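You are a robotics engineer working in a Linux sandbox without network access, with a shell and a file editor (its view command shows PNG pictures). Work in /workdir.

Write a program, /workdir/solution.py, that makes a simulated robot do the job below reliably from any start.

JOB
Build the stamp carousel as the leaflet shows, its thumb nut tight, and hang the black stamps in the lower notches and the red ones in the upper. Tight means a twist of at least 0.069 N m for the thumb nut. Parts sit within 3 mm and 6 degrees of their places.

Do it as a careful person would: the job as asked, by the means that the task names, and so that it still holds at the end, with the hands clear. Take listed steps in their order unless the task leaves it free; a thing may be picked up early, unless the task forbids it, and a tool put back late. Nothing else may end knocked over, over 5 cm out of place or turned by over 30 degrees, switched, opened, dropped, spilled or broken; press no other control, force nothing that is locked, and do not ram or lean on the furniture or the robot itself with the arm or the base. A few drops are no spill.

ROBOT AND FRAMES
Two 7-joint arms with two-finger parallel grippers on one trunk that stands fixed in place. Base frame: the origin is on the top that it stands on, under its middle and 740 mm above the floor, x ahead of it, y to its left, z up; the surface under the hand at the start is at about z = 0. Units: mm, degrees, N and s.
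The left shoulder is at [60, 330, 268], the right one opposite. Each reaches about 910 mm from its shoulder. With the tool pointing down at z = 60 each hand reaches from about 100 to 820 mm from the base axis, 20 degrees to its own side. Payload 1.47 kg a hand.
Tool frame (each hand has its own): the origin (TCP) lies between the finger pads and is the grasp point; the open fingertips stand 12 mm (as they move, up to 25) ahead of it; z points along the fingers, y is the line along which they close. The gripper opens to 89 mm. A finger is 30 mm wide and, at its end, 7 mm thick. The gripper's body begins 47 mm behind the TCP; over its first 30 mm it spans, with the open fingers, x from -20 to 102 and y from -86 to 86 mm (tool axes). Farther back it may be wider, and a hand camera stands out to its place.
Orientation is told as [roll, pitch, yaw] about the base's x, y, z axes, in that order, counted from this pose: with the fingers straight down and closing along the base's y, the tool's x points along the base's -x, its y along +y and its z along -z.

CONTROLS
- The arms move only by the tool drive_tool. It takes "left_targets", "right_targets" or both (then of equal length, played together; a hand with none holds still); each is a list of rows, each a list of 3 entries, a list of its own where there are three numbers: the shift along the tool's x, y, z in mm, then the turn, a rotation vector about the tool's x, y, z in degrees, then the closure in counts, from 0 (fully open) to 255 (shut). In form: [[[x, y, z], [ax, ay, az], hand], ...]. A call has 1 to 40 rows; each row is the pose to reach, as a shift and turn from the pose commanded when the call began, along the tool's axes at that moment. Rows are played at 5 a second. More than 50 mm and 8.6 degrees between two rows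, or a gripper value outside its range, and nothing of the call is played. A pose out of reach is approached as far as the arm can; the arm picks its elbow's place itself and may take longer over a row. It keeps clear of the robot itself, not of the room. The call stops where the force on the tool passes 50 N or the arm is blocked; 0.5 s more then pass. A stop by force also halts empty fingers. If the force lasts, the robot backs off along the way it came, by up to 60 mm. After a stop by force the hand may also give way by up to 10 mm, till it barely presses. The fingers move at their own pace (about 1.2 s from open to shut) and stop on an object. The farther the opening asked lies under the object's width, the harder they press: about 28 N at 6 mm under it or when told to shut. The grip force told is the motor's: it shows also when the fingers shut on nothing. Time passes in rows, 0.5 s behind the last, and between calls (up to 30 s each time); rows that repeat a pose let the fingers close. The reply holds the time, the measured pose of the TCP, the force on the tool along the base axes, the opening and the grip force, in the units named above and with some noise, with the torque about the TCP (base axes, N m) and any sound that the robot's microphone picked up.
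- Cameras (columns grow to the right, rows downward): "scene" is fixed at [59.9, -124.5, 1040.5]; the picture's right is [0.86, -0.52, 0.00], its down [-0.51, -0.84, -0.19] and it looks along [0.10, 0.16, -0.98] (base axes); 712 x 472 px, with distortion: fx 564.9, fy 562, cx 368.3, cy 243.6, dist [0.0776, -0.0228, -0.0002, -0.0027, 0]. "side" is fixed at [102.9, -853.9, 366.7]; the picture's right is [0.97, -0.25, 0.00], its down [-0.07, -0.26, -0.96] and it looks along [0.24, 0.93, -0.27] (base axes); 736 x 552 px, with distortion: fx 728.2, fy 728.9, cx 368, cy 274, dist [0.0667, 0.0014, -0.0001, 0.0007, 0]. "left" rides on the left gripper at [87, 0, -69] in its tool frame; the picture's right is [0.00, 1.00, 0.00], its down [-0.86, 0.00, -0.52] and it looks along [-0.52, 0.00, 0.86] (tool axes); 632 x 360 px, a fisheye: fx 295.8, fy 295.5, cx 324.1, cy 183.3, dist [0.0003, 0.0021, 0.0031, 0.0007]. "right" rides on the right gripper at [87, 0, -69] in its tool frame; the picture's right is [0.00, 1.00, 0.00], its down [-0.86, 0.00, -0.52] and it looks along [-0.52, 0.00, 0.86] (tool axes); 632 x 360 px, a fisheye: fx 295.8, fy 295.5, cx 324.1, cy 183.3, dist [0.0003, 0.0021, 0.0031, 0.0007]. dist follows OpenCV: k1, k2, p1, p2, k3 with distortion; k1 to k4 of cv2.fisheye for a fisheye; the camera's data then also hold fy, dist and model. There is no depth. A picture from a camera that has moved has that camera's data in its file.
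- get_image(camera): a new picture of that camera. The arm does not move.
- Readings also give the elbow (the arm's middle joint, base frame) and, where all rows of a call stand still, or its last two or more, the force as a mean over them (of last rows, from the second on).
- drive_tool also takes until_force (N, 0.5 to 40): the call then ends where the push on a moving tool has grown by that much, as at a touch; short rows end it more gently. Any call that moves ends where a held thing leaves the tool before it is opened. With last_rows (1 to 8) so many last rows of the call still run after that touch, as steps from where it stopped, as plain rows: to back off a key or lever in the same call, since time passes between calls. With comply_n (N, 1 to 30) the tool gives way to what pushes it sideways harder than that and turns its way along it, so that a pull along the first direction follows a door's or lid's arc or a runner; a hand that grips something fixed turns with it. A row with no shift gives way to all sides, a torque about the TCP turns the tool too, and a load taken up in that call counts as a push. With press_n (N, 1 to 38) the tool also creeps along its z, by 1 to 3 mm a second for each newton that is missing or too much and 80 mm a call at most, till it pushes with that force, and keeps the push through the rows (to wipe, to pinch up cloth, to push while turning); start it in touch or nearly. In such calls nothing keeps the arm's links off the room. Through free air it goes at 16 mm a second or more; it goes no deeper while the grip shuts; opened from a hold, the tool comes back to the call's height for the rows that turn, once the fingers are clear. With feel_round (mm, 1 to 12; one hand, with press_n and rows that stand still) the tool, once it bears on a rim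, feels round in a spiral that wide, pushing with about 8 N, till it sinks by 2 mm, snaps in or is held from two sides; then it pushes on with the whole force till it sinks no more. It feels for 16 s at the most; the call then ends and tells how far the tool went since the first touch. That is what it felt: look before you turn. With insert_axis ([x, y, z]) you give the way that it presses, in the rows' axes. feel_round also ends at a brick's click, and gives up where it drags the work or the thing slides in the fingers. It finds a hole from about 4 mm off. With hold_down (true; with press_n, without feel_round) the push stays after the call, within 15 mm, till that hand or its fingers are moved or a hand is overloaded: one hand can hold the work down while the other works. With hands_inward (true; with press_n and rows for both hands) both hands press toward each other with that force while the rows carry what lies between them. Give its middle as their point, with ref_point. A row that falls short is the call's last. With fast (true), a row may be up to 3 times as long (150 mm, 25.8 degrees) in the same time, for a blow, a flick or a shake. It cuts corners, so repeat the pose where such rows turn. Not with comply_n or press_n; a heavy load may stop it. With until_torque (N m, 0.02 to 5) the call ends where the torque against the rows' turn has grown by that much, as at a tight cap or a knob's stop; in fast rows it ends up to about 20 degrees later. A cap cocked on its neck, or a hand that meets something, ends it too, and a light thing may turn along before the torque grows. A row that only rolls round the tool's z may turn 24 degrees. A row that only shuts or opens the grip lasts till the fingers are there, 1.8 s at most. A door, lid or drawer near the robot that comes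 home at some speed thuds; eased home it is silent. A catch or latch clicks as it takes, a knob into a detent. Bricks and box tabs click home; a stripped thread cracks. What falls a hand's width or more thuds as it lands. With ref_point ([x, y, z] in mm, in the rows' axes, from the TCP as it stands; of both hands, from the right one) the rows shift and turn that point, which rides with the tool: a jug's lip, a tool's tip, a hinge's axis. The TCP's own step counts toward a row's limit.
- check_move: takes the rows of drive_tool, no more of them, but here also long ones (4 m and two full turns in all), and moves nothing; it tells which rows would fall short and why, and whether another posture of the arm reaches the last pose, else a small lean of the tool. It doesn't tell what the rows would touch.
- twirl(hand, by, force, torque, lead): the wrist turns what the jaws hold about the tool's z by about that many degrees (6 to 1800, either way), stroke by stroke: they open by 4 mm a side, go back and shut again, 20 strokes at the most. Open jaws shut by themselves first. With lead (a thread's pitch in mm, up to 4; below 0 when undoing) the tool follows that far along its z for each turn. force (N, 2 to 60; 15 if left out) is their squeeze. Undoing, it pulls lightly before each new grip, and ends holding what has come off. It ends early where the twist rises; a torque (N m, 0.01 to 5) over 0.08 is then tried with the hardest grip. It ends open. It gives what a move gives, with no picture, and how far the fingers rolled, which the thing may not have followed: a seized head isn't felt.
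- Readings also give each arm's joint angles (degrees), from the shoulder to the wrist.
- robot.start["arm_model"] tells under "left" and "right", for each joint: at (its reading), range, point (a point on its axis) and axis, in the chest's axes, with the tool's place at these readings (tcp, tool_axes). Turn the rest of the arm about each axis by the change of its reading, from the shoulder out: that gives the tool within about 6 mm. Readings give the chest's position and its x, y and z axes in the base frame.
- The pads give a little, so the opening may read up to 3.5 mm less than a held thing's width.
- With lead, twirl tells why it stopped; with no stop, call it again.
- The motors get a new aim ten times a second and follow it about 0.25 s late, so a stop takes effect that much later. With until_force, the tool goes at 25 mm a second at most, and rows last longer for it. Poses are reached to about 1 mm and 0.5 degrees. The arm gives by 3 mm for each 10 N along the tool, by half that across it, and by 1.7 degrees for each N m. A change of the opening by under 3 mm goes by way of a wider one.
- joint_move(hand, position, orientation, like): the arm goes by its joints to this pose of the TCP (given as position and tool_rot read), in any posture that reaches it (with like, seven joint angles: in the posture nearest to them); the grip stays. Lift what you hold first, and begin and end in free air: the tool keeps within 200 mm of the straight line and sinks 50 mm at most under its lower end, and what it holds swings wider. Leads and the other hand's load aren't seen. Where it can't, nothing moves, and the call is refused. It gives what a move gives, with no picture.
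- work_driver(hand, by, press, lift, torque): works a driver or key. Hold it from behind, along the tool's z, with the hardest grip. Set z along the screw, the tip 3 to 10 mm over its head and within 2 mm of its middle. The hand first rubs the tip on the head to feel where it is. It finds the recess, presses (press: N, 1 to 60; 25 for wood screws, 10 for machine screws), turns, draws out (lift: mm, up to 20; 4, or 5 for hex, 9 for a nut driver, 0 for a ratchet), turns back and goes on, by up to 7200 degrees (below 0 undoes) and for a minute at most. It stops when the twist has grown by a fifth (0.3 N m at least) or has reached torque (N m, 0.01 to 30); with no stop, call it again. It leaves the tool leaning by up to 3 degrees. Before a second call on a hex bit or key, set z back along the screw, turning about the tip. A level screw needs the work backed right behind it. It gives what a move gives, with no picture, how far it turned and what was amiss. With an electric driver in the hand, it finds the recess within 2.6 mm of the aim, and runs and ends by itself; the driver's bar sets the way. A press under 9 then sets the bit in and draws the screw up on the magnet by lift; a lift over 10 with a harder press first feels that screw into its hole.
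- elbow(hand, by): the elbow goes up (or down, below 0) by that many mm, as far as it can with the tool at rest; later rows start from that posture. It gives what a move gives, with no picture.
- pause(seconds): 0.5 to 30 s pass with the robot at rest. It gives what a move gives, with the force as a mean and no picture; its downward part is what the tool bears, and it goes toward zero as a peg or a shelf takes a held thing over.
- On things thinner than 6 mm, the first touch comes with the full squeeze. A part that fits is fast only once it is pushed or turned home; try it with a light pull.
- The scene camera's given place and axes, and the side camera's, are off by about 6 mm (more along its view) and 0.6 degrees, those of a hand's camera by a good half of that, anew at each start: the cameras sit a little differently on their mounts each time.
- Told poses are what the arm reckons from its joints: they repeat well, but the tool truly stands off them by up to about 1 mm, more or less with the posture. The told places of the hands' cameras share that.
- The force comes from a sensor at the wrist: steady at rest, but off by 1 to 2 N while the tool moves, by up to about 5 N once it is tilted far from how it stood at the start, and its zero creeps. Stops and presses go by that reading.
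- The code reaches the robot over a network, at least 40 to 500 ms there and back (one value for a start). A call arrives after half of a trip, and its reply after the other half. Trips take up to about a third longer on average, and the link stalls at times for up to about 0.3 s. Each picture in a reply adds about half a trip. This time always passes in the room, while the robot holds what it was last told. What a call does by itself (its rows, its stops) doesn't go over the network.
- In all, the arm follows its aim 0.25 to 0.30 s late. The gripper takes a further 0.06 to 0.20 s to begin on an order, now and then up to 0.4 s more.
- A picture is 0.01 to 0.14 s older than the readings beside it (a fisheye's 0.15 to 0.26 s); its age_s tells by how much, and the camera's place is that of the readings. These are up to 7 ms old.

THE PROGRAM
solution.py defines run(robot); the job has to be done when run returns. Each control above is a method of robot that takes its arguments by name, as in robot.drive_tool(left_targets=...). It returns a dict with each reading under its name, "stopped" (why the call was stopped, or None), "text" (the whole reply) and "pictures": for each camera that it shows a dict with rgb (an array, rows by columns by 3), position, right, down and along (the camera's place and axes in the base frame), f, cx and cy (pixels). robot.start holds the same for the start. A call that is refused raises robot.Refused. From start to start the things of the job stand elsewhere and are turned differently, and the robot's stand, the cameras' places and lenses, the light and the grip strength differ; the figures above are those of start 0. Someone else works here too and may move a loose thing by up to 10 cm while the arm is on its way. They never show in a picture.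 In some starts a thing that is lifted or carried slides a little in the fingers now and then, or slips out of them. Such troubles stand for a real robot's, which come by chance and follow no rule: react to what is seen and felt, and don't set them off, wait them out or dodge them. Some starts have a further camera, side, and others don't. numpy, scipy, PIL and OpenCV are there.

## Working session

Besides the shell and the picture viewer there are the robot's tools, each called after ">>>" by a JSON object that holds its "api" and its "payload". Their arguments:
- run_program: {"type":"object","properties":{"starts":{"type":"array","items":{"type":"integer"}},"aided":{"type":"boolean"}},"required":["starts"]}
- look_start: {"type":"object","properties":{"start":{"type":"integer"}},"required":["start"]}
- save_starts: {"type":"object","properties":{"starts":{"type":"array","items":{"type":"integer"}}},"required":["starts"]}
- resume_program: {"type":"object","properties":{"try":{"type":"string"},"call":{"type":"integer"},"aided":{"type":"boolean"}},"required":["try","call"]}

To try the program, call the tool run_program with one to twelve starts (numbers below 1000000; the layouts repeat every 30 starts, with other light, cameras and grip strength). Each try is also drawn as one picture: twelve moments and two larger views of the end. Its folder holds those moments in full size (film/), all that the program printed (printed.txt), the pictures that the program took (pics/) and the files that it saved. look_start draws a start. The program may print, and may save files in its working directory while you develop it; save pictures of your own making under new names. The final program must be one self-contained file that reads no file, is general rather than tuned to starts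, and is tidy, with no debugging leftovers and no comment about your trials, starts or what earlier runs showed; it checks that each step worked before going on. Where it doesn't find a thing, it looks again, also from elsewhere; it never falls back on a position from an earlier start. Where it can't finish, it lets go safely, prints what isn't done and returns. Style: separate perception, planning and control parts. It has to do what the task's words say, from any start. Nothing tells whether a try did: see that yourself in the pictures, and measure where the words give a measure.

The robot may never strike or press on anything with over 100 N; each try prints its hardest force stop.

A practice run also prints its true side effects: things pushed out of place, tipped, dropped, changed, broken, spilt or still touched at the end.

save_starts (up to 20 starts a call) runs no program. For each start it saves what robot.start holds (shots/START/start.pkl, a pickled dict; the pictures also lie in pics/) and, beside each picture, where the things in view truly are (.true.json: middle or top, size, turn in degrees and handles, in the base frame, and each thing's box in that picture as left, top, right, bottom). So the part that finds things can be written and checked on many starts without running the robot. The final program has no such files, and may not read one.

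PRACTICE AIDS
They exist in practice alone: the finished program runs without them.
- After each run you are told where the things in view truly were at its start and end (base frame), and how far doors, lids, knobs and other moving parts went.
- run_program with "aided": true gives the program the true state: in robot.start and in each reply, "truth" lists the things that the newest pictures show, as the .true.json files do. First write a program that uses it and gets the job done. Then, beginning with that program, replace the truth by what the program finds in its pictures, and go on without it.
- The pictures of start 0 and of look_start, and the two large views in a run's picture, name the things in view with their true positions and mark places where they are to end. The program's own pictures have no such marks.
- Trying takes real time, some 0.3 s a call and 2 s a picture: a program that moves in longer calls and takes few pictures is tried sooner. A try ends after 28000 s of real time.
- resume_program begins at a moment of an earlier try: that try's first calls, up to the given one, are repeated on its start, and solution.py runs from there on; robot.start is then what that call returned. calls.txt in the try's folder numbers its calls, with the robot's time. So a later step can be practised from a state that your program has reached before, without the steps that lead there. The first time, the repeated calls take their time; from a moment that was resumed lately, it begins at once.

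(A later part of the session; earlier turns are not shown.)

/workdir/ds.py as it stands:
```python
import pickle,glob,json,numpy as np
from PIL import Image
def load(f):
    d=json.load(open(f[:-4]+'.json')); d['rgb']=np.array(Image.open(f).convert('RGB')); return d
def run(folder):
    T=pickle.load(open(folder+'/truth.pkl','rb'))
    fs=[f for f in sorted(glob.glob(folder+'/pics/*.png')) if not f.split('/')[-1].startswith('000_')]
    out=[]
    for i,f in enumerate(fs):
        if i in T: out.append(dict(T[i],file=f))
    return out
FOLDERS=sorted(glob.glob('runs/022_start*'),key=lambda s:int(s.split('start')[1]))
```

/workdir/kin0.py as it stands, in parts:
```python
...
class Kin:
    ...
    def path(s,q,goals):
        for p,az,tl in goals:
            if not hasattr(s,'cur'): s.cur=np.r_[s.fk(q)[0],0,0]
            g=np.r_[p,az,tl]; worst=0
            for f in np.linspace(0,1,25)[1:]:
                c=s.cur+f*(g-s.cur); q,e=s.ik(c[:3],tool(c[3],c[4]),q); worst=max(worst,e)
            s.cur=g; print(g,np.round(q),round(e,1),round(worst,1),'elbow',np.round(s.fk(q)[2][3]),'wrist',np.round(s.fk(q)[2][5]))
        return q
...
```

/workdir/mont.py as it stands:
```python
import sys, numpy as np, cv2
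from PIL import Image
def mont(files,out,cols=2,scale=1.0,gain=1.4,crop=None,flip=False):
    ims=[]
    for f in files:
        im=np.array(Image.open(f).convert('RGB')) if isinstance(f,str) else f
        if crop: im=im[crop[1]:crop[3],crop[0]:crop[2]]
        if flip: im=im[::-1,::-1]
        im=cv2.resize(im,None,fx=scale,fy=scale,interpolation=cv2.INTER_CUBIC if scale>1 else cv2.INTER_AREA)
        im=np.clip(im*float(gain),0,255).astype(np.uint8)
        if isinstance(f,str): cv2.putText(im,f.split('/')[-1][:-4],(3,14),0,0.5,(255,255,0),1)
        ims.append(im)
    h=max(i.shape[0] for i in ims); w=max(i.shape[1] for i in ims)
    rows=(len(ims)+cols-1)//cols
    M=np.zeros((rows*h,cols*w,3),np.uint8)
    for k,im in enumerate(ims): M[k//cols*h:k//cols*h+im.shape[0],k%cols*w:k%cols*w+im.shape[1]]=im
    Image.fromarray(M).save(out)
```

View /workdir/tmp/m.png

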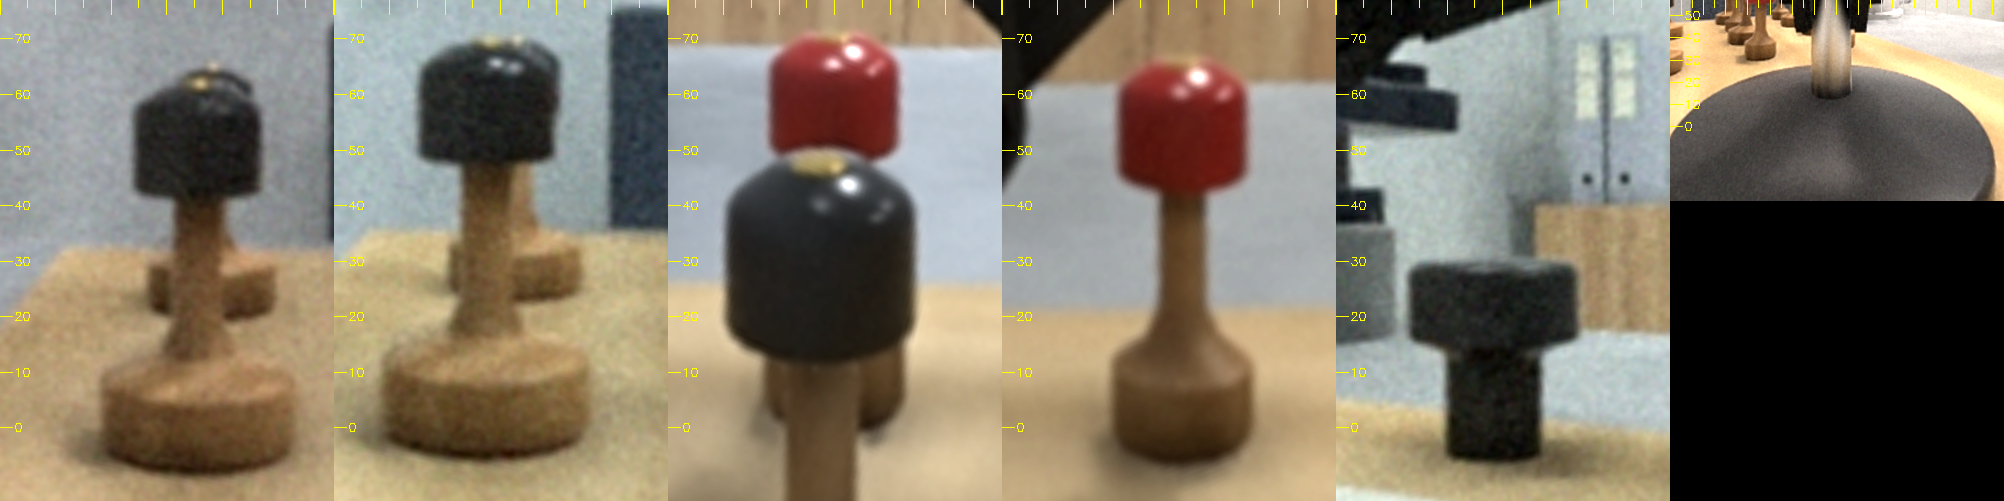

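```bash
mkdir -p /workdir/src && cd /workdir && cat > src/a_models.py <<'EOF'
"""Builds the stamp carousel and hangs its stamps.

Units are mm, degrees and N, in the robot's base frame unless a name says otherwise.
The file has five parts: models, perception, planning, control and the job itself.
"""
import itertools
from dataclasses import dataclass, replace

import cv2
import numpy as np
from scipy.spatial.transform import Rotation

# ======================================================================================
# Models: geometry, the parts and the hand
# ======================================================================================

UP = np.array([0.0, 0.0, 1.0])
DARK, WHITE, RED, WOOD, STEEL, BRASS = range(6)


def norm(v):
    return np.linalg.norm(v, axis=-1)


def unit(v):
    return v / np.maximum(norm(v), 1e-9)[..., None]


def dot(a, b):
    return (a * b).sum(-1)


def wrap(angle, period=360.0):
    return (angle + period / 2) % period - period / 2


def heading(azimuth):
    a = np.radians(azimuth)
    return np.stack([np.cos(a), np.sin(a), 0 * a], -1)


def azimuth_of(v):
    return np.degrees(np.arctan2(v[..., 1], v[..., 0]))


def rotation(vector):
    return Rotation.from_rotvec(vector, degrees=True).as_matrix()


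def leaning(azimuth, lean):
    """Axes whose z leans from the vertical toward the azimuth."""
    return rotation(UP * azimuth) @ rotation([0, lean, 0])


class Shape:
    """A part in its own frame: origin in the middle of its underside, z along its axis.

    pieces: convex bodies of revolution, each a material and (radius, height) corners.
    marks: round patches that face up or down, each (material, radius, height, facing).
    notches: (count, radius of their inner ends), cut into the first piece.
    """
    SPACING = 2.5

    def __init__(self, name, pieces, marks=(), notches=None):
        self.name, self.notches = name, notches
        self.materials = np.array([material for material, _ in pieces])
        self.bounds = np.array([(max(r for r, _ in corners), corners[0][1], corners[-1][1])
                                for _, corners in pieces], float)
        self.radius, self.height = self.bounds[:, 0].max(), self.bounds[:, 2].max()
        creases, sides = [], []
        for index, (material, corners) in enumerate(pieces):
            if notches and index == 0:
                creases += self._notched_rim(*self.bounds[0], material)
                continue
            line = np.array([(0, corners[0][1]), *corners, (0, corners[-1][1])], float)
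            steps = np.diff(line, axis=0)
            normals = unit(steps[:, ::-1] * [1, -1])
            for k in range(1, len(line) - 1):
                creases += self._ring(*line[k], normals[k - 1], normals[k], material, index)
            for start, step, normal in zip(line[1:-2], steps[1:-1], normals[1:-1]):
                sides += [[*(start + t * step), *normal, material, index]
                          for t in self._spread(norm(step))]
        for material, radius, height, facing in marks:
            index = abs(self.bounds[:, 2 if facing > 0 else 1] - height).argmin()
            creases += self._ring(radius, height, (0, facing), (0, 0), material, index)
        self.creases, self.sides = np.array(creases), np.array(sides)

    def _spread(self, length, least=1):
        count = max(least, round(length / self.SPACING))
        return (np.arange(count) + 0.5) / count

    def _ring(self, radius, height, below, above, material, piece):
        """Crease rows: point, tangent, outward way, the two face normals, material, piece."""
        rows = []
        for out in heading(360 * self._spread(2 * np.pi * min(radius, 30), 12)):
            first, second = (out * r + UP * z for r, z in (below, above))
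            outward = first + second if any(above) else out
            rows.append([*(out * radius + UP * height), *np.cross(UP, out), *outward,
                         *first, *second, material, piece])
        return rows

    def _notched_rim(self, radius, bottom, top, material):
        count, inner = self.notches
        mouth = np.degrees(np.arcsin(NOTCH_MOUTH / 2 / radius))
        throat = np.sqrt(radius ** 2 - NOTCH_MOUTH ** 2 / 4) - NOTCH_LEAD
        half = NOTCH_WIDTH / 2
        corners = np.vstack([radius * heading(-mouth), [throat, -half, 0], [inner, -half, 0],
                             [inner, half, 0], [throat, half, 0],
                             radius * heading(np.linspace(mouth, 360 / count - mouth, 11))])
        rows = []
        for k in range(count):
            line = corners @ rotation(UP * 360 * k / count).T
            for start, step in zip(line, np.diff(line, axis=0)):
                out = unit(np.cross(step, UP))
                for t in self._spread(norm(step) * 0.7):
                    for height, face in ((bottom, -UP), (top, UP)):
                        rows.append([*(start + t * step + UP * height), *unit(step),
                                     *(out + face), *out, *face, material, 0])
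        return rows

    def outline(self, eye):
        """Outline seen from a point: points, outward normals, materials and pieces."""
        c = self.creases
        sight = eye - c[:, :3]
        c = c[(dot(c[:, 9:12], sight) > 0) != (dot(c[:, 12:15], sight) > 0)]
        normals = unit(np.cross(c[:, 3:6], eye - c[:, :3]))
        found = [np.c_[c[:, :3], normals * np.sign(dot(normals, c[:, 6:9]))[:, None], c[:, 15:]]]
        r, z, nr, nz = self.sides[:, :4].T
        cosine = (r - nz * (eye[2] - z) / nr) / max(norm(eye[:2]), 1e-6)
        s = self.sides[abs(cosine) < 1]
        for sign in (-1, 1):
            out = heading(azimuth_of(eye) + sign * np.degrees(np.arccos(cosine[abs(cosine) < 1])))
            found.append(np.c_[out * s[:, :1] + UP * s[:, 1:2],
                               out * s[:, 2:3] + UP * s[:, 3:4], s[:, 4:]])
        found = np.vstack(found)
        return found[:, :3], found[:, 3:6], found[:, 6].astype(int), found[:, 7].astype(int)


def stamp_shape(name, colour, base):
    return Shape(name, [(WOOD, [(base, 0), (base, 12), (7, 17)]),
                        (WOOD, [(7, 17), (4.5, 22)]), (WOOD, [(4.5, 22), (4.5, 46)]),
                        (colour, [(12, 46), (12, 59), (9, 64), (3.5, 66)])],
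                 marks=[(BRASS, 3.5, 66, 1)])


def disc_shape(name, radius, notches):
    return Shape(name, [(WHITE, [(radius, 0), (radius, 4)]), (WHITE, [(12, 4), (12, 18)])],
                 marks=[(DARK, 5.3, 18, 1)], notches=notches)


NOTCH_WIDTH, NOTCH_MOUTH, NOTCH_LEAD = 11.2, 17.0, 5.0
FOOT = Shape('foot', [(DARK, [(64, 0), (64, 6), (10, 18)]), (STEEL, [(5, 18), (5, 184)]),
                      (STEEL, [(3.5, 184), (3.5, 199)])])
SLEEVE = Shape('sleeve', [(STEEL, [(9, 0), (9, 65)])],
               marks=[(DARK, 5.3, 65, 1), (DARK, 5.3, 0, -1)])
LARGE_DISC = disc_shape('large disc', 83, (6, 63))
SMALL_DISC = disc_shape('small disc', 51, (4, 32))
NUT = Shape('thumb nut', [(DARK, [(8.5, 0), (8.5, 20)]), (DARK, [(15.7, 20), (15.7, 34), (14.5, 35)])])
BLACK_STAMP = stamp_shape('black stamp', DARK, 18)
RED_STAMP = stamp_shape('red stamp', RED, 13)


@dataclass(eq=False)
class Thing:
    """A part at a place: its origin and its axes (as columns)."""
    shape: Shape
    origin: np.ndarray
    axes: np.ndarray

    @property
    def axis(self):
        return self.axes[:, 2]

    @property
    def yaw(self):
        return azimuth_of(self.axes[:, 0])

    @property
    def middle(self):
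        return self.at(self.shape.height / 2)

    def at(self, height):
        return self.origin + self.axis * height

    def local(self, points):
        return (points - self.origin) @ self.axes

    def moved(self, shift, turn=(0, 0, 0)):
        """The same part, shifted and turned about its middle."""
        turn = rotation(turn)
        return Thing(self.shape, self.middle + shift + turn @ (self.origin - self.middle),
                     turn @ self.axes)
EOF
cat > src/b_vision.py <<'EOF'


# ======================================================================================
# Perception
# ======================================================================================

EDGE_FEATURES = np.array([[-1, 0, 0], [0, 0, 1], [1, -1.6, 0], [2.5, -3.1, 0], [-0.6, 0, 1.2], [0, 1, 0]])


class View:
    def __init__(self, picture, mount=np.zeros(6)):
        self.rgb = picture['rgb']
        u, _, v = np.linalg.svd(np.array([picture[k] for k in ('right', 'down', 'along')], float).T)
        self.told = np.array(picture['position'], float), u @ v
        self.focal = np.array([picture['f'], picture.get('fy', picture['f'])])
        self.centre = np.array([picture['cx'], picture['cy']])
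        self.dist = np.array(picture.get('dist', np.zeros(5)), float)
        self.fisheye = picture.get('model') == 'fisheye'
        self.image = cv2.GaussianBlur(self.rgb.astype(np.float32), (0, 0), 0.7)
        self.set_mount(mount)
        self.fingers = np.zeros(self.rgb.shape[:2], np.float32)

    def set_mount(self, mount):
        position, axes = self.told
        self.eye, self.axes = position + axes @ mount[:3], axes @ rotation(mount[3:])

    def project(self, points):
        q = (points - self.eye) @ self.axes
        k = self.dist
        if self.fisheye:
            r = np.hypot(q[..., 0], q[..., 1]) + 1e-9
            t = np.arctan2(r, q[..., 2])
            t2 = np.minimum(t * t, 2.5)
            flat = q[..., :2] * (t * (1 + t2 * (k[0] + t2 * (k[1] + t2 * (k[2] + t2 * k[3])))) / r)[..., None]
        else:
            flat = q[..., :2] / np.maximum(q[..., 2:], 1.0)
            x, y = flat[..., 0], flat[..., 1]
            r2 = np.minimum(x * x + y * y, 1.5)
            flat = flat * (1 + r2 * (k[0] + r2 * (k[1] + r2 * k[4])))[..., None] + np.stack(
                [2 * k[2] * x * y + k[3] * (r2 + 2 * x * x), k[2] * (r2 + 2 * y * y) + 2 * k[3] * x * y], -1)
        return flat * self.focal + self.centre

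    def sample(self, image, points):
        pixels = self.project(points).astype(np.float32)
        return cv2.remap(image, pixels, None, cv2.INTER_LINEAR, borderValue=(np.nan,) * 4)


def crossed(thing, points, eye, through=False):
    """For each point and piece of the thing: does the sight line to the point cross the piece?"""
    start = thing.local(eye)
    way = thing.local(points) - start
    radius, bottom, top = thing.shape.bounds.T
    rise = np.where(abs(way[:, 2:]) < 1e-6, 1e-6, way[:, 2:])
    a, b = (bottom - start[2]) / rise, (top - start[2]) / rise
    first, last = np.maximum(np.minimum(a, b), 0), np.minimum(np.maximum(a, b), 9 if through else 0.999)
    nearest = -(way[:, :2] @ start[:2]) / (dot(way[:, :2], way[:, :2]) + 1e-9)
    s = np.clip(nearest[:, None], first, last)
    return (first < last) & (norm(start[:2] + s[..., None] * way[:, None, :2]) < radius)


def visible_outline(thing, view, others=()):
    points, normals, materials, pieces = thing.shape.outline(thing.local(view.eye))
    points, normals = thing.origin + points @ thing.axes.T, normals @ thing.axes.T
    foreign = pieces[:, None] != np.arange(len(thing.shape.bounds))
    hidden = crossed(thing, points, view.eye) & foreign
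    alike = materials[:, None] == thing.shape.materials
    hidden |= crossed(thing, points + normals, view.eye, through=True) & foreign & alike
    keep = ~hidden.any(1)
    for other in others:
        keep &= ~crossed(other, points, view.eye).any(1)
    return points[keep], normals[keep], materials[keep]


def measure_edges(view, points, normals, materials, reach):
    """How far each outline point must move outward (mm) to meet its edge, and the edge's contrast."""
    pixel = norm(points - view.eye) / view.focal[0]
    steps = np.arange(-reach - 1.5, reach + 1.6, 0.5)
    probes = points[:, None] + (pixel[:, None] * steps)[..., None] * normals[:, None]
    profile = dot(view.sample(view.image, probes), EDGE_FEATURES[materials][:, None])
    drop = np.nan_to_num(profile[:, :-4] - profile[:, 4:])
    best = np.clip(drop.argmax(1), 1, drop.shape[1] - 2)
    a, b, c = (drop[np.arange(len(best)), best + k] for k in (-1, 0, 1))
    peak = steps[best + 2] + 0.5 * np.clip(0.5 * (a - c) / np.minimum(a - 2 * b + c, -1e-6), -1, 1)
    whole = ~np.isnan(profile).any(1) & (view.sample(view.fingers, probes) == 0).all(1)
    return peak * pixel, np.where(whole & (b >= a) & (b >= c), b, 0), pixel
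EOF
cat > tmp/t1.py <<'EOF'
import sys; sys.path.insert(0,'/workdir')
exec(open('src/a_models.py').read()); exec(open('src/b_vision.py').read())
import ds
from mont import mont
SH={'foot':FOOT,'sleeve':SLEEVE,'large':LARGE_DISC,'small':SMALL_DISC,'nut':NUT,'black':BLACK_STAMP,'red':RED_STAMP}
def things(T):
    out=[]
    for t in T:
        s=[v for k,v in SH.items() if k in t['name']][0]
        if t['tilt']>3: continue
        out.append(Thing(s,np.array([*t['centre'][:2],t['foot_top_z'][0]],float),leaning(t['yaw'],0)))
    return out
def draw(view,W,scale=2):
    im=cv2.resize(np.clip(view.rgb*1.3,0,255).astype(np.uint8),None,fx=scale,fy=scale,interpolation=cv2.INTER_CUBIC)
    col=[(0,255,0),(255,0,255),(0,255,255),(0,0,255),(255,255,0),(255,255,255)]
    for t in W:
        P,N,M=visible_outline(t,view,[o for o in W if o is not t])
        for u,m in zip((view.project(P)+.5)*scale-.5,M):
            if abs(u).max()<5000: cv2.circle(im,tuple((u*16).astype(int)),10,col[m],-1,cv2.LINE_AA,4)
    return im
if __name__=='__main__':
    r=ds.run(ds.FOLDERS[2]); ims=[]
    for i in (1,6,18,49):
        v=View(ds.load(r[i]['file'])); ims.append(draw(v,things(r[i]['truth']),1.5))
    mont(ims,'tmp/m.png',cols=2,gain=1)
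EOF
python tmp/t1.py
```

```text
(no output)
```

View /workdir/tmp/m.png

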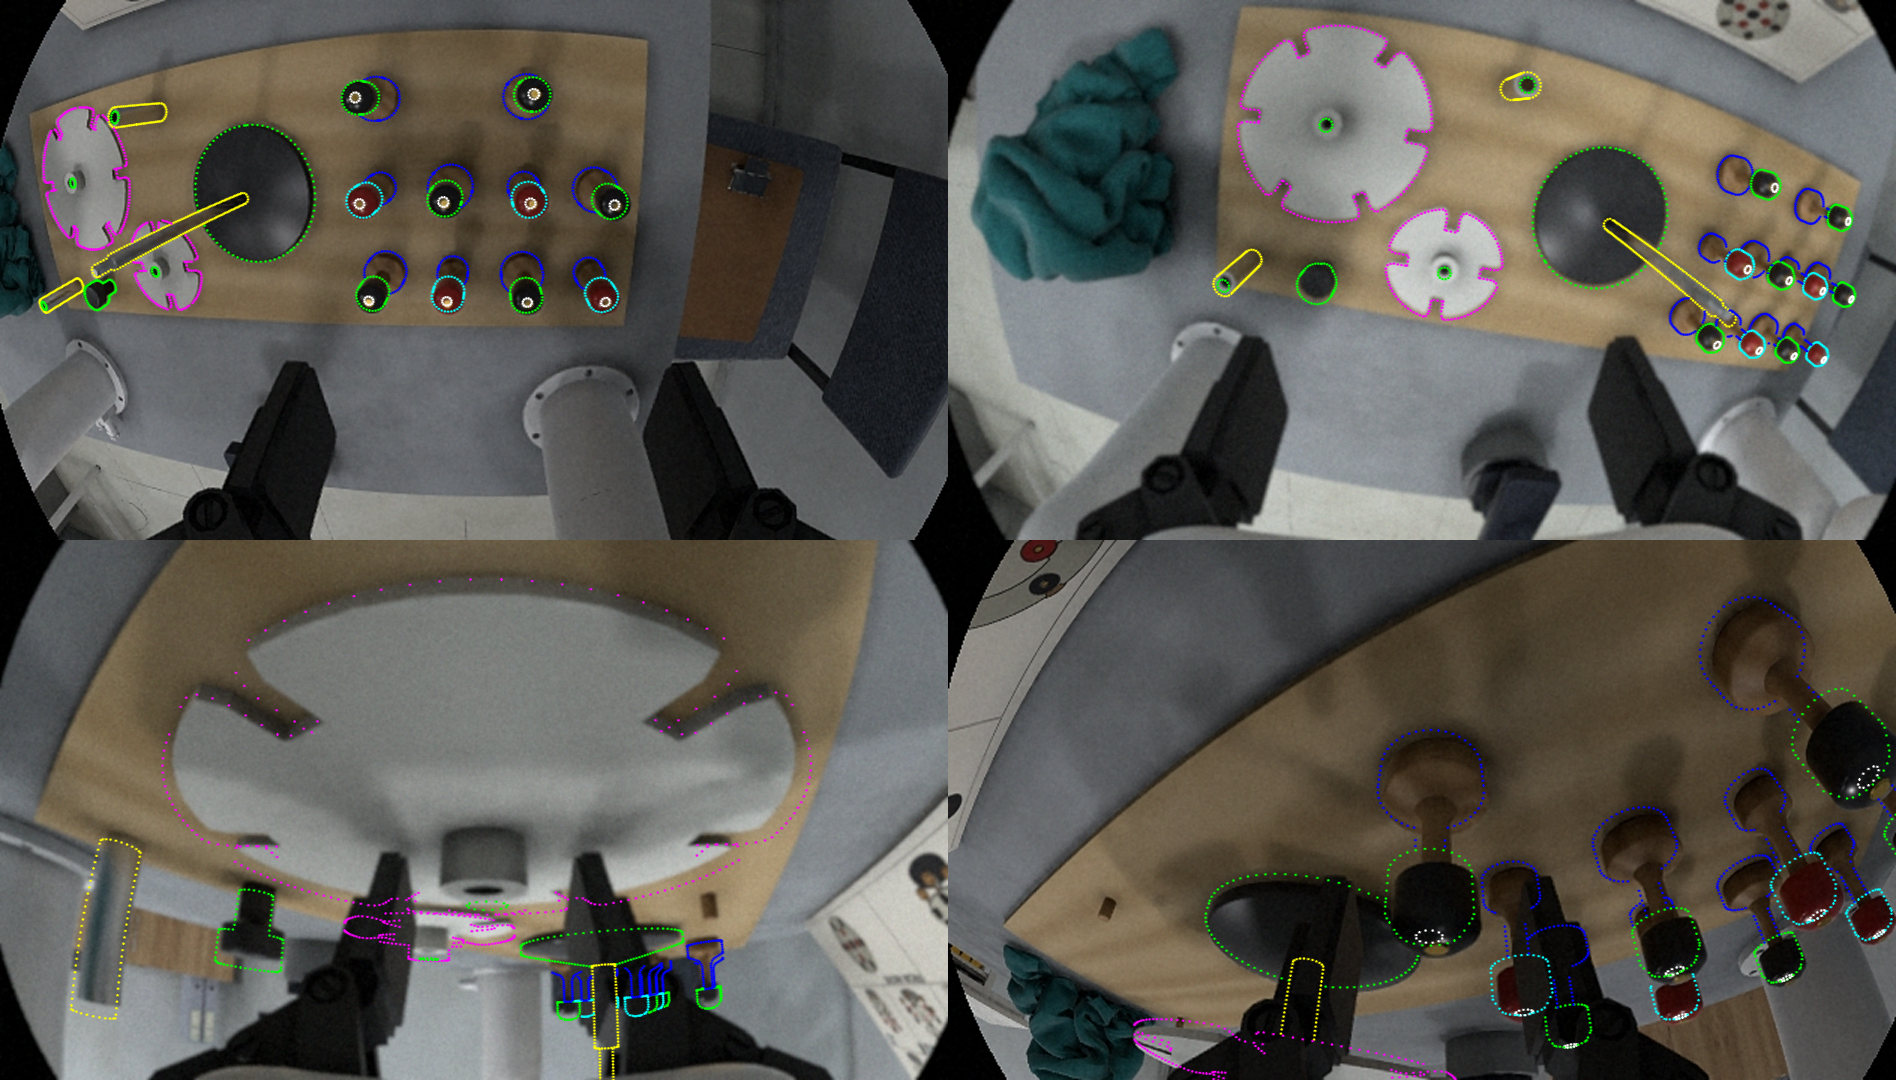

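```bash
cd /workdir && cat >> src/b_vision.py <<'EOF'


def freedom(shift, turn=(0, 0, 0), azimuth=0.0):
    """Likely errors of a pose, as a matrix; the axes are ahead along the azimuth, left and up."""
    return np.kron(np.eye(2), rotation(UP * azimuth)) * np.r_[shift, turn]


def refine(things, freedoms, views, others=(), reaches=(5, 3, 2, 2), mount=None):
    """Fits the things' outlines to the edges in the views; with a mount, fits that as well."""
    freedoms = list(freedoms) + [freedom([3] * 3, [0.4] * 3) * (mount is not None)]
    state = np.zeros((len(freedoms), 6))
    fitted = list(things)
    for reach in reaches:
        rows, gaps, weights = [], [], []
        for view, (index, thing) in itertools.product(views, enumerate(fitted)):
            rest = [t for t in (*fitted, *others) if t is not thing]
            points, normals, materials = visible_outline(thing, view, rest)
            if len(points) == 0:
                continue
            gap, contrast, pixel = measure_edges(view, points, normals, materials, reach)
            row = np.zeros((len(points), len(freedoms), 6))
            row[:, index] = np.c_[normals, np.radians(np.cross(points - thing.middle, normals))] @ freedoms[index]
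            row[:, -1] = -np.c_[normals @ view.axes,
                                np.radians(np.cross(points - view.eye, normals)) @ view.axes] @ freedoms[-1]
            rows.append(row.reshape(len(points), -1) / pixel[:, None])
            gaps.append(gap / pixel)
            weights.append(np.clip((contrast - 4) / 16, 0, 1))
        if not rows:
            break
        rows, gaps, weights = np.vstack(rows), np.concatenate(gaps), np.concatenate(weights)
        step = np.zeros(state.size)
        for spread in np.geomspace(reach, max(reach / 4, 0.5), 6):
            trust = weights / (1 + ((gaps - rows @ step) / spread) ** 2) ** 2
            step = np.linalg.solve((rows.T * trust) @ rows + np.eye(state.size),
                                   rows.T @ (trust * gaps) - state.ravel())
        state += step.reshape(-1, 6)
        twists = [f @ s for f, s in zip(freedoms, state)]
        fitted = [thing.moved(twist[:3], twist[3:]) for thing, twist in zip(things, twists)]
        if mount is not None:
            for view in views:
                view.set_mount(mount + twists[-1])
    return fitted if mount is None else (fitted, mount + freedoms[-1] @ state[-1])


def finger_mask(view, position, axes, gap):
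    tip = np.interp(gap, [30, 45, 65, 89], [25, 23, 19, 12])
    mask = np.zeros(view.rgb.shape[:2], np.uint8)
    finger = [(x, gap / 2 + y, tip - z) for x in (-15, 15) for y, z in ((0, -1), (9, -1), (0, 60), (22, 40))]
    link = [(x, gap / 2 + y, tip - z) for x in (-15, 22) for y, z in ((3, 40), (22, 40), (0, 80), (60, 80))]
    for corners, side in itertools.product((finger, link), (-1, 1)):
        pixels = view.project(position + (np.array(corners) * [1, side, 1]) @ axes.T)
        cv2.fillConvexPoly(mask, cv2.convexHull(pixels.round().astype(np.int32)), 1)
    return mask.astype(np.float32)
EOF
cat > tmp/t2.py <<'EOF'
exec(open('tmp/t1.py').read().split("if __name__")[0])
import pickle
R0=np.diag([-1.,1.,-1.])
def toolpose(e):
    l=e['last']; s=e['cam']
    return np.array(l[s+'_position'],float),Rotation.from_euler('xyz',l[s+'_tool_rot'],degrees=True).as_matrix()@R0,l[s+'_finger_gap']
def mkview(e,mount=np.zeros(6)):
    v=View(ds.load(e['file']),mount)
    if e['cam']!='scene': v.fingers=finger_mask(v,*toolpose(e))
    return v
if __name__=='__main__':
    np.set_printoptions(precision=2,suppress=True,linewidth=200); MT={}
    for f in ds.FOLDERS:
        r=ds.run(f); W=things(r[0]['truth'])
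        for side in ('right','left'):
            V=[mkview(e) for e in r if e['tag']=='survey' and e['cam']==side]
            T=[t for t in W if t.shape in (FOOT,LARGE_DISC,SMALL_DISC)]
            F,m=refine(T,[freedom([10,10,0],[0,0,5]) for t in T],V,[t for t in W if t not in T],reaches=(8,5,3,2,2),mount=np.zeros(6))
            MT[f,side]=m
            print(f[9:],side[0],m,np.array([(a.origin-b.origin)[:2] for a,b in zip(F,T)]).ravel(),np.array([a.yaw-b.yaw for a,b in zip(F,T)])[1:])
    pickle.dump(MT,open('tmp/mounts.pkl','wb'))
    f=ds.FOLDERS[2]; r=ds.run(f); ims=[]
    for i in (1,12,18,49):
        v=mkview(r[i],MT[f,r[i]['cam']]); im=draw(v,things(r[i]['truth']),1.5)
        cs,_=cv2.findContours(cv2.resize(v.fingers,None,fx=1.5,fy=1.5).astype(np.uint8),cv2.RETR_LIST,cv2.CHAIN_APPROX_NONE); cv2.drawContours(im,cs,-1,(255,0,0),1); ims.append(im)
    mont(ims,'tmp/m.png',cols=2,gain=1)
EOF
time python tmp/t2.py
```

```text
start1 r [-2.82 -1.74 -2.97 -0.03  0.23  0.11] [-1.22 -1.59  0.23 -1.28 -0.25 -0.66] [ 0. -0.]
start1 l [ 0.27 -1.22 -2.84 -0.48  0.14  0.09] [-0.85 -1.49 -2.03 -0.31 -1.62 -1.17] [0.62 0.66]
start5 r [ 0.64 -1.   -1.94 -0.01  0.12 -0.16] [1.31 2.2  1.29 3.15 1.02 2.67] [0.09 0.1 ]
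start5 l [-0.12 -1.    2.48 -0.34 -0.1  -0.03] [ 1.33 -0.38  1.71  1.08  0.93  0.73] [-0.   -0.09]
start6 r [-1.23 -2.45  1.93 -0.3   0.08 -0.04] [ 0.21 -0.71 -0.06  1.16 -0.22  0.18] [-0.38 -0.19]
start6 l [-3.09  0.86 -4.61 -0.64  0.29  0.23] [-2.14 -2.02 -2.33  0.2  -2.78 -0.41] [-0.38 -0.51]
start7 r [ 0.92 -0.99  4.92 -0.09  0.23 -0.06] [0.88 0.45 1.37 1.35 1.18 1.73] [-0.41 -0.36]
start7 l [-1.56 -0.33 -2.21 -0.89 -0.03 -0.03] [ 1.35 -0.55  1.81  0.5   1.57  0.65] [-0.31 -0.3 ]
start8 r [ 0.98 -0.7  -1.16  0.18 -0.15  0.87] [-1.83 -1.14 -1.17 -0.21 -1.5  -0.08] [-0.03  0.02]
start8 l [ 2.66 -0.65 10.63 -0.41  0.24  0.02] [-1.8  -0.28 -1.2   1.14 -1.76  1.12] [-0.05 -0.05]
start9 r [-0.56 -2.39  1.31  0.04 -0.12  0.36] [-1.92  0.28 -1.3   0.84 -2.05  0.45] [-0.34 -0.24]
start9 l [-0.75  0.4  -7.6  -0.42  0.23  0.11] [-1.42  0.14 -1.73  1.53 -2.33  0.58] [-0.01 -0.03]
start10 r [0.26 3.12 4.17 0.01 0.22 0.09] [-2.29  1.21 -1.54  2.1  -1.85  2.  ] [0.54 0.44]
start10 l [-2.17 -1.28 -0.6  -0.    0.33  0.17] [-2.15  0.47 -0.27  1.54 -1.44  1.89] [0.24 0.23]
start11 r [-0.21  1.41  1.58 -0.14  0.24 -0.13] [-0.76 -2.06 -0.93 -0.91 -1.24 -1.47] [0.03 0.11]
start11 l [-1.01 -1.78  2.78 -0.39 -0.06 -0.  ] [-2.54 -1.31 -1.55  0.   -2.67 -0.07] [-0.21 -0.22]
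start12 r [-4.18  2.96 -3.86 -0.16  0.46 -0.19] [-1.16 -0.8  -0.89  0.09 -1.26 -0.22] [-0.03  0.02]
start12 l [-1.53 -0.74 -3.21 -0.21  0.13  0.12] [-2.03 -0.89 -2.25  0.62 -2.95  0.13] [0.09 0.08]
start13 r [ 2.93  0.49 -0.44  0.34  0.05  0.18] [ 0.49 -2.42  0.82 -1.27  0.61 -0.66] [-0.4 -0.4]
start13 l [ 1.06 -2.67  0.31 -0.39  0.2   0.09] [ 0.55 -3.84  0.13 -1.94 -0.42 -1.41] [-0.38 -0.53]
start22 r [-3.67  0.81 -5.61 -0.19  0.16  0.16] [ 0.28 -0.19  0.97  0.74  0.33  0.21] [0.48 0.49]
start22 l [-0.88 -6.21 -6.47 -0.29  0.33  0.08] [-1.55 -3.01 -0.26 -2.03 -1.47 -2.06] [0.32 0.26]
start29 r [ 1.77 -4.85  3.72 -0.14  0.11 -0.18] [-2.04  1.06 -1.59  2.01 -1.93  1.45] [-0.55 -0.45]
start29 l [-1.85  1.61 -4.78 -0.57 -0.01  0.  ] [-3.33  0.98 -1.99  2.06 -2.92  1.83] [-0.71 -0.65]
real	0m10.802s
user	0m15.624s
sys	0m0.242s
```

View /workdir/tmp/m.png

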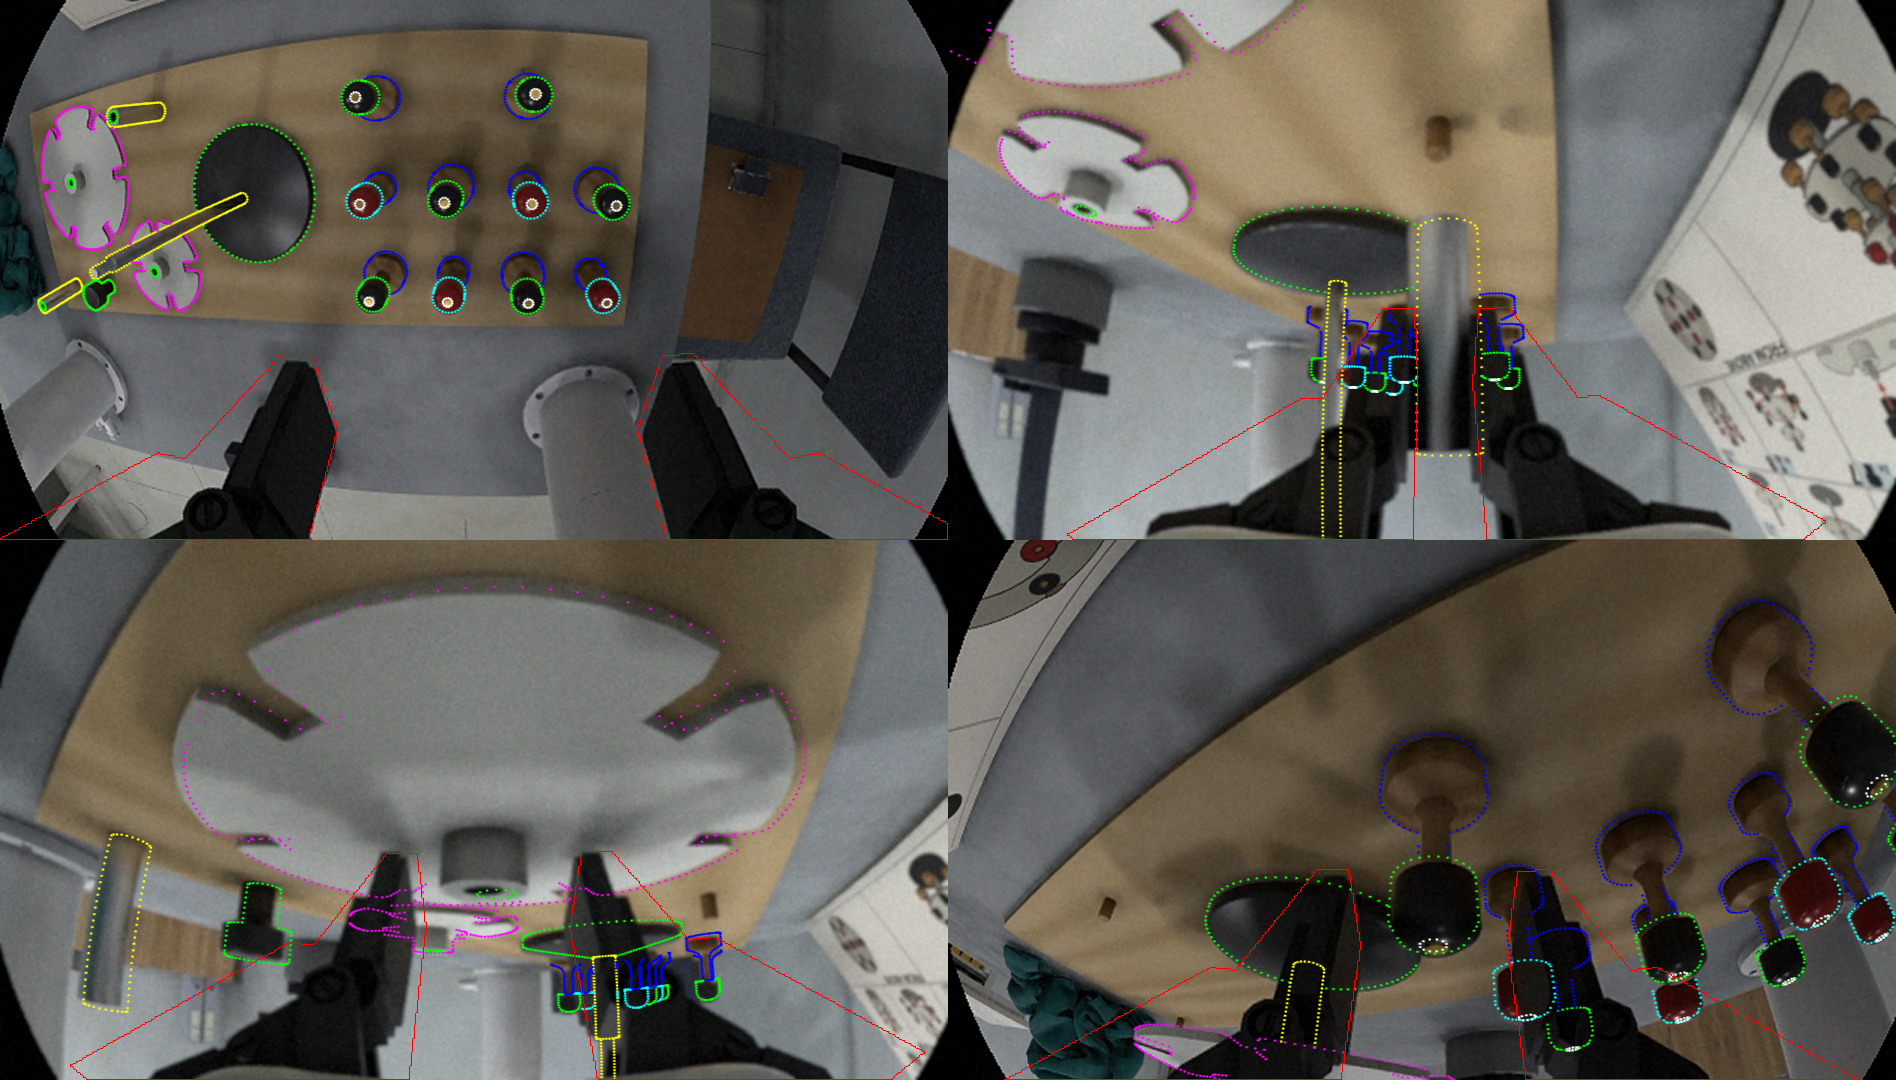

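```bash
cd /workdir && cat > tmp/t3.py <<'EOF'
exec(open('tmp/t2.py').read().split("if __name__")[0])
np.set_printoptions(precision=2,suppress=True,linewidth=200)
import json
for f in [ds.FOLDERS[k] for k in (9,6)]:
    r=ds.run(f); W=things(r[0]['truth']); print(f)
    for side in ('right','left'):
        for e in r[:26]:
            if e['cam']!=side or e['tag'] not in('survey','foot','pre sleeve','pre large','pre small'): continue
            v=mkview(e); W=things(e['truth'])
            T=[t for t in W if t.shape in (FOOT,LARGE_DISC,SMALL_DISC,BLACK_STAMP,RED_STAMP,NUT)]
            F,m=refine(T,[freedom([.3,.3,0],[0,0,.3]) for t in T],[v],[t for t in W if t not in T],reaches=(8,5,3,2,2),mount=np.zeros(6))
            d=json.load(open(e['file'][:-4]+'.json')); p,R,g=toolpose(e)
            print(side[0],e['tag'][:7],m,'cam in tool',R.T@(np.array(d['position'])-p),d['age_s'],np.round(e['last'][side+'_tool_rot']))
EOF
python tmp/t3.py; grep -h INHAND runs/022_start13/log.txt | head -24
```

```text
   INHAND closed sleeve [ 7.3  0.  22.6] 1 22 16.7
   INHAND lifted sleeve [ 6.8  0.2 22.6] 1 22 16.7
   INHAND hover sleeve [ 7.8  0.3 23.2] 1 22 16.7
   INHAND seated sleeve [ 7.8  0.  22.8] 0 22 16.5
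   INHAND closed large [11.2  0.2 23.2] 0 32 23.2
   INHAND lifted large [10.6  0.3 23.3] 0 32 23.2
   INHAND hover large [11.7 -0.1 23.2] 0 32 23.2
   INHAND seated large [10.6 -0.  23.3] 0 31 23.2
   INHAND closed sleeve [ 6.9  0.1 22.3] 0 121 17.6
   INHAND lifted sleeve [ 7.3 -0.1 23. ] 0 121 17.6
   INHAND hover sleeve [ 6.9  0.2 22.7] 0 121 17.6
   INHAND seated sleeve [ 7.1 -0.3 22.1] 0 121 17.6
   INHAND closed small [-0.6  0.1 21.7] 0 2 24.0
   INHAND lifted small [ 0.  -0.  21.6] 0 2 24.0
   INHAND hover small [-0.2  0.2 21.8] 0 2 24.0
   INHAND seated small [-0.3 -0.2 22. ] 0 2 24.0
   INHAND closed nut [ 0.1 -0.9 28.4] 1 127 31.3
   INHAND lifted nut [-0.1 -1.3 29. ] 1 127 31.3
   INHAND hover nut [-0.5  1.1 28.9] 1 127 31.3
   INHAND seated nut [-0.8  0.6 28.7] 1 126 31.3
   INHAND closed black [ 8.9 -0.1 41.9] 0 122 23.5
   INHAND lifted black [ 9.  -0.7 41.3] 1 122 23.5
   INHAND hover black [ 9.7 -0.2 42.5] 1 121 23.5
   INHAND in black [ 8.9 -0.7 41.4] 1 121 23.5Traceback (most recent call last):
  File "/workdir/tmp/t3.py", line 1, in <module>
    exec(open('tmp/t2.py').read().split("if __name__")[0])
    ~~~~^^^^^^^^^^^^^^^^^^^^^^^^^^^^^^^^^^^^^^^^^^^^^^^^^^
  File "<string>", line 1
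    exec(open('tmp/t1.py').read().split("
                                        ^
SyntaxError: unterminated string literal (detected at line 1)
```

```bash
cd /workdir && cat > dev.py <<'EOF'
import sys,pickle,json,os,glob,time; sys.path.insert(0,'/workdir')
for _f in sorted(glob.glob('/workdir/src/[a-e]_*.py')): exec(compile(open(_f).read(),_f,'exec'))
import ds
from mont import mont
np.set_printoptions(precision=2,suppress=True,linewidth=200)
SH={'foot':FOOT,'sleeve':SLEEVE,'large':LARGE_DISC,'small':SMALL_DISC,'nut':NUT,'black':BLACK_STAMP,'red':RED_STAMP}
def things(T):
    out=[]
    for t in T:
        s=[v for k,v in SH.items() if k in t['name']][0]
        if t['tilt']>3: continue
        out.append(Thing(s,np.array([*t['centre'][:2],t['foot_top_z'][0]],float),leaning(t['yaw'],0)))
    return out
def draw(view,W,scale=2,gain=1.3):
    im=cv2.resize(np.clip(view.rgb*gain,0,255).astype(np.uint8),None,fx=scale,fy=scale,interpolation=cv2.INTER_CUBIC)
    col=[(0,255,0),(255,0,255),(0,255,255),(0,0,255),(255,255,0),(255,255,255)]
    for t in W:
        P,N,M=visible_outline(t,view,[o for o in W if o is not t])
        for u,m in zip((view.project(P)+.5)*scale-.5,M):
            if abs(u).max()<5000: cv2.circle(im,tuple((u*16).astype(int)),10,col[m],-1,cv2.LINE_AA,4)
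    return im
R0=np.diag([-1.,1.,-1.])
def toolpose(e):
    l=e['last']; s=e['cam']
    return np.array(l[s+'_position'],float),Rotation.from_euler('xyz',l[s+'_tool_rot'],degrees=True).as_matrix()@R0,l[s+'_finger_gap']
def mkview(e,mount=np.zeros(6)):
    v=View(ds.load(e['file']),mount)
    if e['cam']!='scene': v.fingers=finger_mask(v,*toolpose(e))
    return v
EOF
sed -i '1s/.*/import sys; sys.path.insert(0,"."); from dev import */' tmp/t3.py; python tmp/t3.py
```

```text
runs/022_start13
r survey [ 2.44  0.55  1.24  0.45 -0.14 -0.05] cam in tool [ 87.87   0.48 -69.3 ] 0.17 [ -0.  10. 180.]
r survey [ 2.99  0.88  2.13  0.3  -0.14 -0.07] cam in tool [ 89.05  -0.16 -69.83] 0.198 [  0.  10. 160.]
r survey [ 1.15  0.76  0.17  0.62  0.09 -0.14] cam in tool [ 86.96   1.84 -69.42] 0.183 [   0.   10. -120.]
r survey [ 1.2  -0.56 -0.07  0.36  0.47  0.11] cam in tool [ 85.44   0.25 -69.72] 0.197 [  0.  10. -40.]
l survey [ 1.48 -0.08  0.99 -0.3   0.07 -0.45] cam in tool [ 88.02  -0.27 -69.71] 0.237 [ -0.  10. 110.]
l survey [ 2.48  0.66  2.    0.19 -0.24 -0.16] cam in tool [ 87.54   1.72 -69.55] 0.222 [   0.   10. -170.]
l survey [ 1.38 -0.42  2.    0.33  0.08  0.1 ] cam in tool [ 85.86   0.87 -70.84] 0.236 [  0.  10. -90.]
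l foot [ 0.54 -0.43  2.35  0.33  0.02 -0.14] cam in tool [ 86.15   1.54 -70.11] 0.235 [  -0.    0. -120.]
l pre sle [ 3.36 -1.25  1.15  0.17 -0.27 -0.19] cam in tool [ 86.03   1.01 -69.46] 0.229 [   0.  -10. -105.]
l foot [ 1.22  0.11  2.32  0.38 -0.04 -0.05] cam in tool [ 86.5    1.55 -70.45] 0.211 [   0.   -0. -120.]
l pre lar [ 1.83 -0.22  0.92  0.15 -0.12 -0.14] cam in tool [ 86.57   1.44 -69.25] 0.228 [  -0.  -10. -120.]
l foot [ 0.89 -0.9   1.19  0.32  0.22 -0.12] cam in tool [ 85.53   1.15 -69.75] 0.215 [  -0.    0. -100.]
l pre sle [ 2.06  0.85  1.91 -0.24 -0.11 -0.15] cam in tool [ 87.92   0.83 -70.84] 0.207 [  0. -10. 150.]
runs/022_start10
r survey [ 1.27  0.94  4.22 -0.03  0.19  0.08] cam in tool [ 85.44  -0.83 -69.98] 0.209 [   0.   10. -180.]
r survey [ 2.02  0.05  4.58 -0.1   0.07  0.12] cam in tool [ 85.51  -0.71 -69.99] 0.237 [  0.  10. 160.]
r survey [ 3.01  4.51  4.86  0.2   0.1  -0.04] cam in tool [ 86.98  -1.26 -69.15] 0.219 [   0.   10. -120.]
r survey [-0.37  4.82  5.62 -0.08  0.38 -0.02] cam in tool [ 88.77  -0.06 -68.7 ] 0.21 [  0.  10. -40.]
l survey [-2.45 -3.11 -0.88 -0.05  0.32 -0.12] cam in tool [ 85.27  -0.12 -70.18] 0.173 [ -0.  10. 110.]
l survey [ 0.59 -1.43 -0.02  0.1   0.2  -0.16] cam in tool [ 86.43  -1.56 -69.96] 0.174 [   0.   10. -170.]
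l survey [-1.39  1.31  0.93  0.26  0.45 -0.15] cam in tool [ 88.37  -0.49 -69.82] 0.189 [  0.  10. -90.]
l foot [ 0.18  0.37  1.23  0.26  0.21 -0.06] cam in tool [ 87.96  -1.62 -69.76] 0.174 [   0.   -0. -120.]
l pre sle [ 0.39 -0.82  1.08  0.19  0.08 -0.28] cam in tool [ 87.84  -1.09 -70.45] 0.175 [  -0.  -10. -105.]
l foot [ 0.03 -0.65  1.34  0.19  0.34 -0.2 ] cam in tool [ 87.58  -1.27 -70.19] 0.16 [   0.    0. -120.]
l pre lar [-0.72 -0.53  0.97  0.09  0.16 -0.11] cam in tool [ 87.6   -1.23 -70.43] 0.164 [  -0.  -10. -120.]
l foot [-0.68  0.78  0.99  0.21  0.38 -0.09] cam in tool [ 88.26  -0.73 -69.7 ] 0.163 [   0.    0. -100.]
l pre sle [-0.79 -0.64 -2.28  0.09 -0.   -0.08] cam in tool [ 85.38  -0.41 -69.82] 0.163 [  0. -10. 150.]
```

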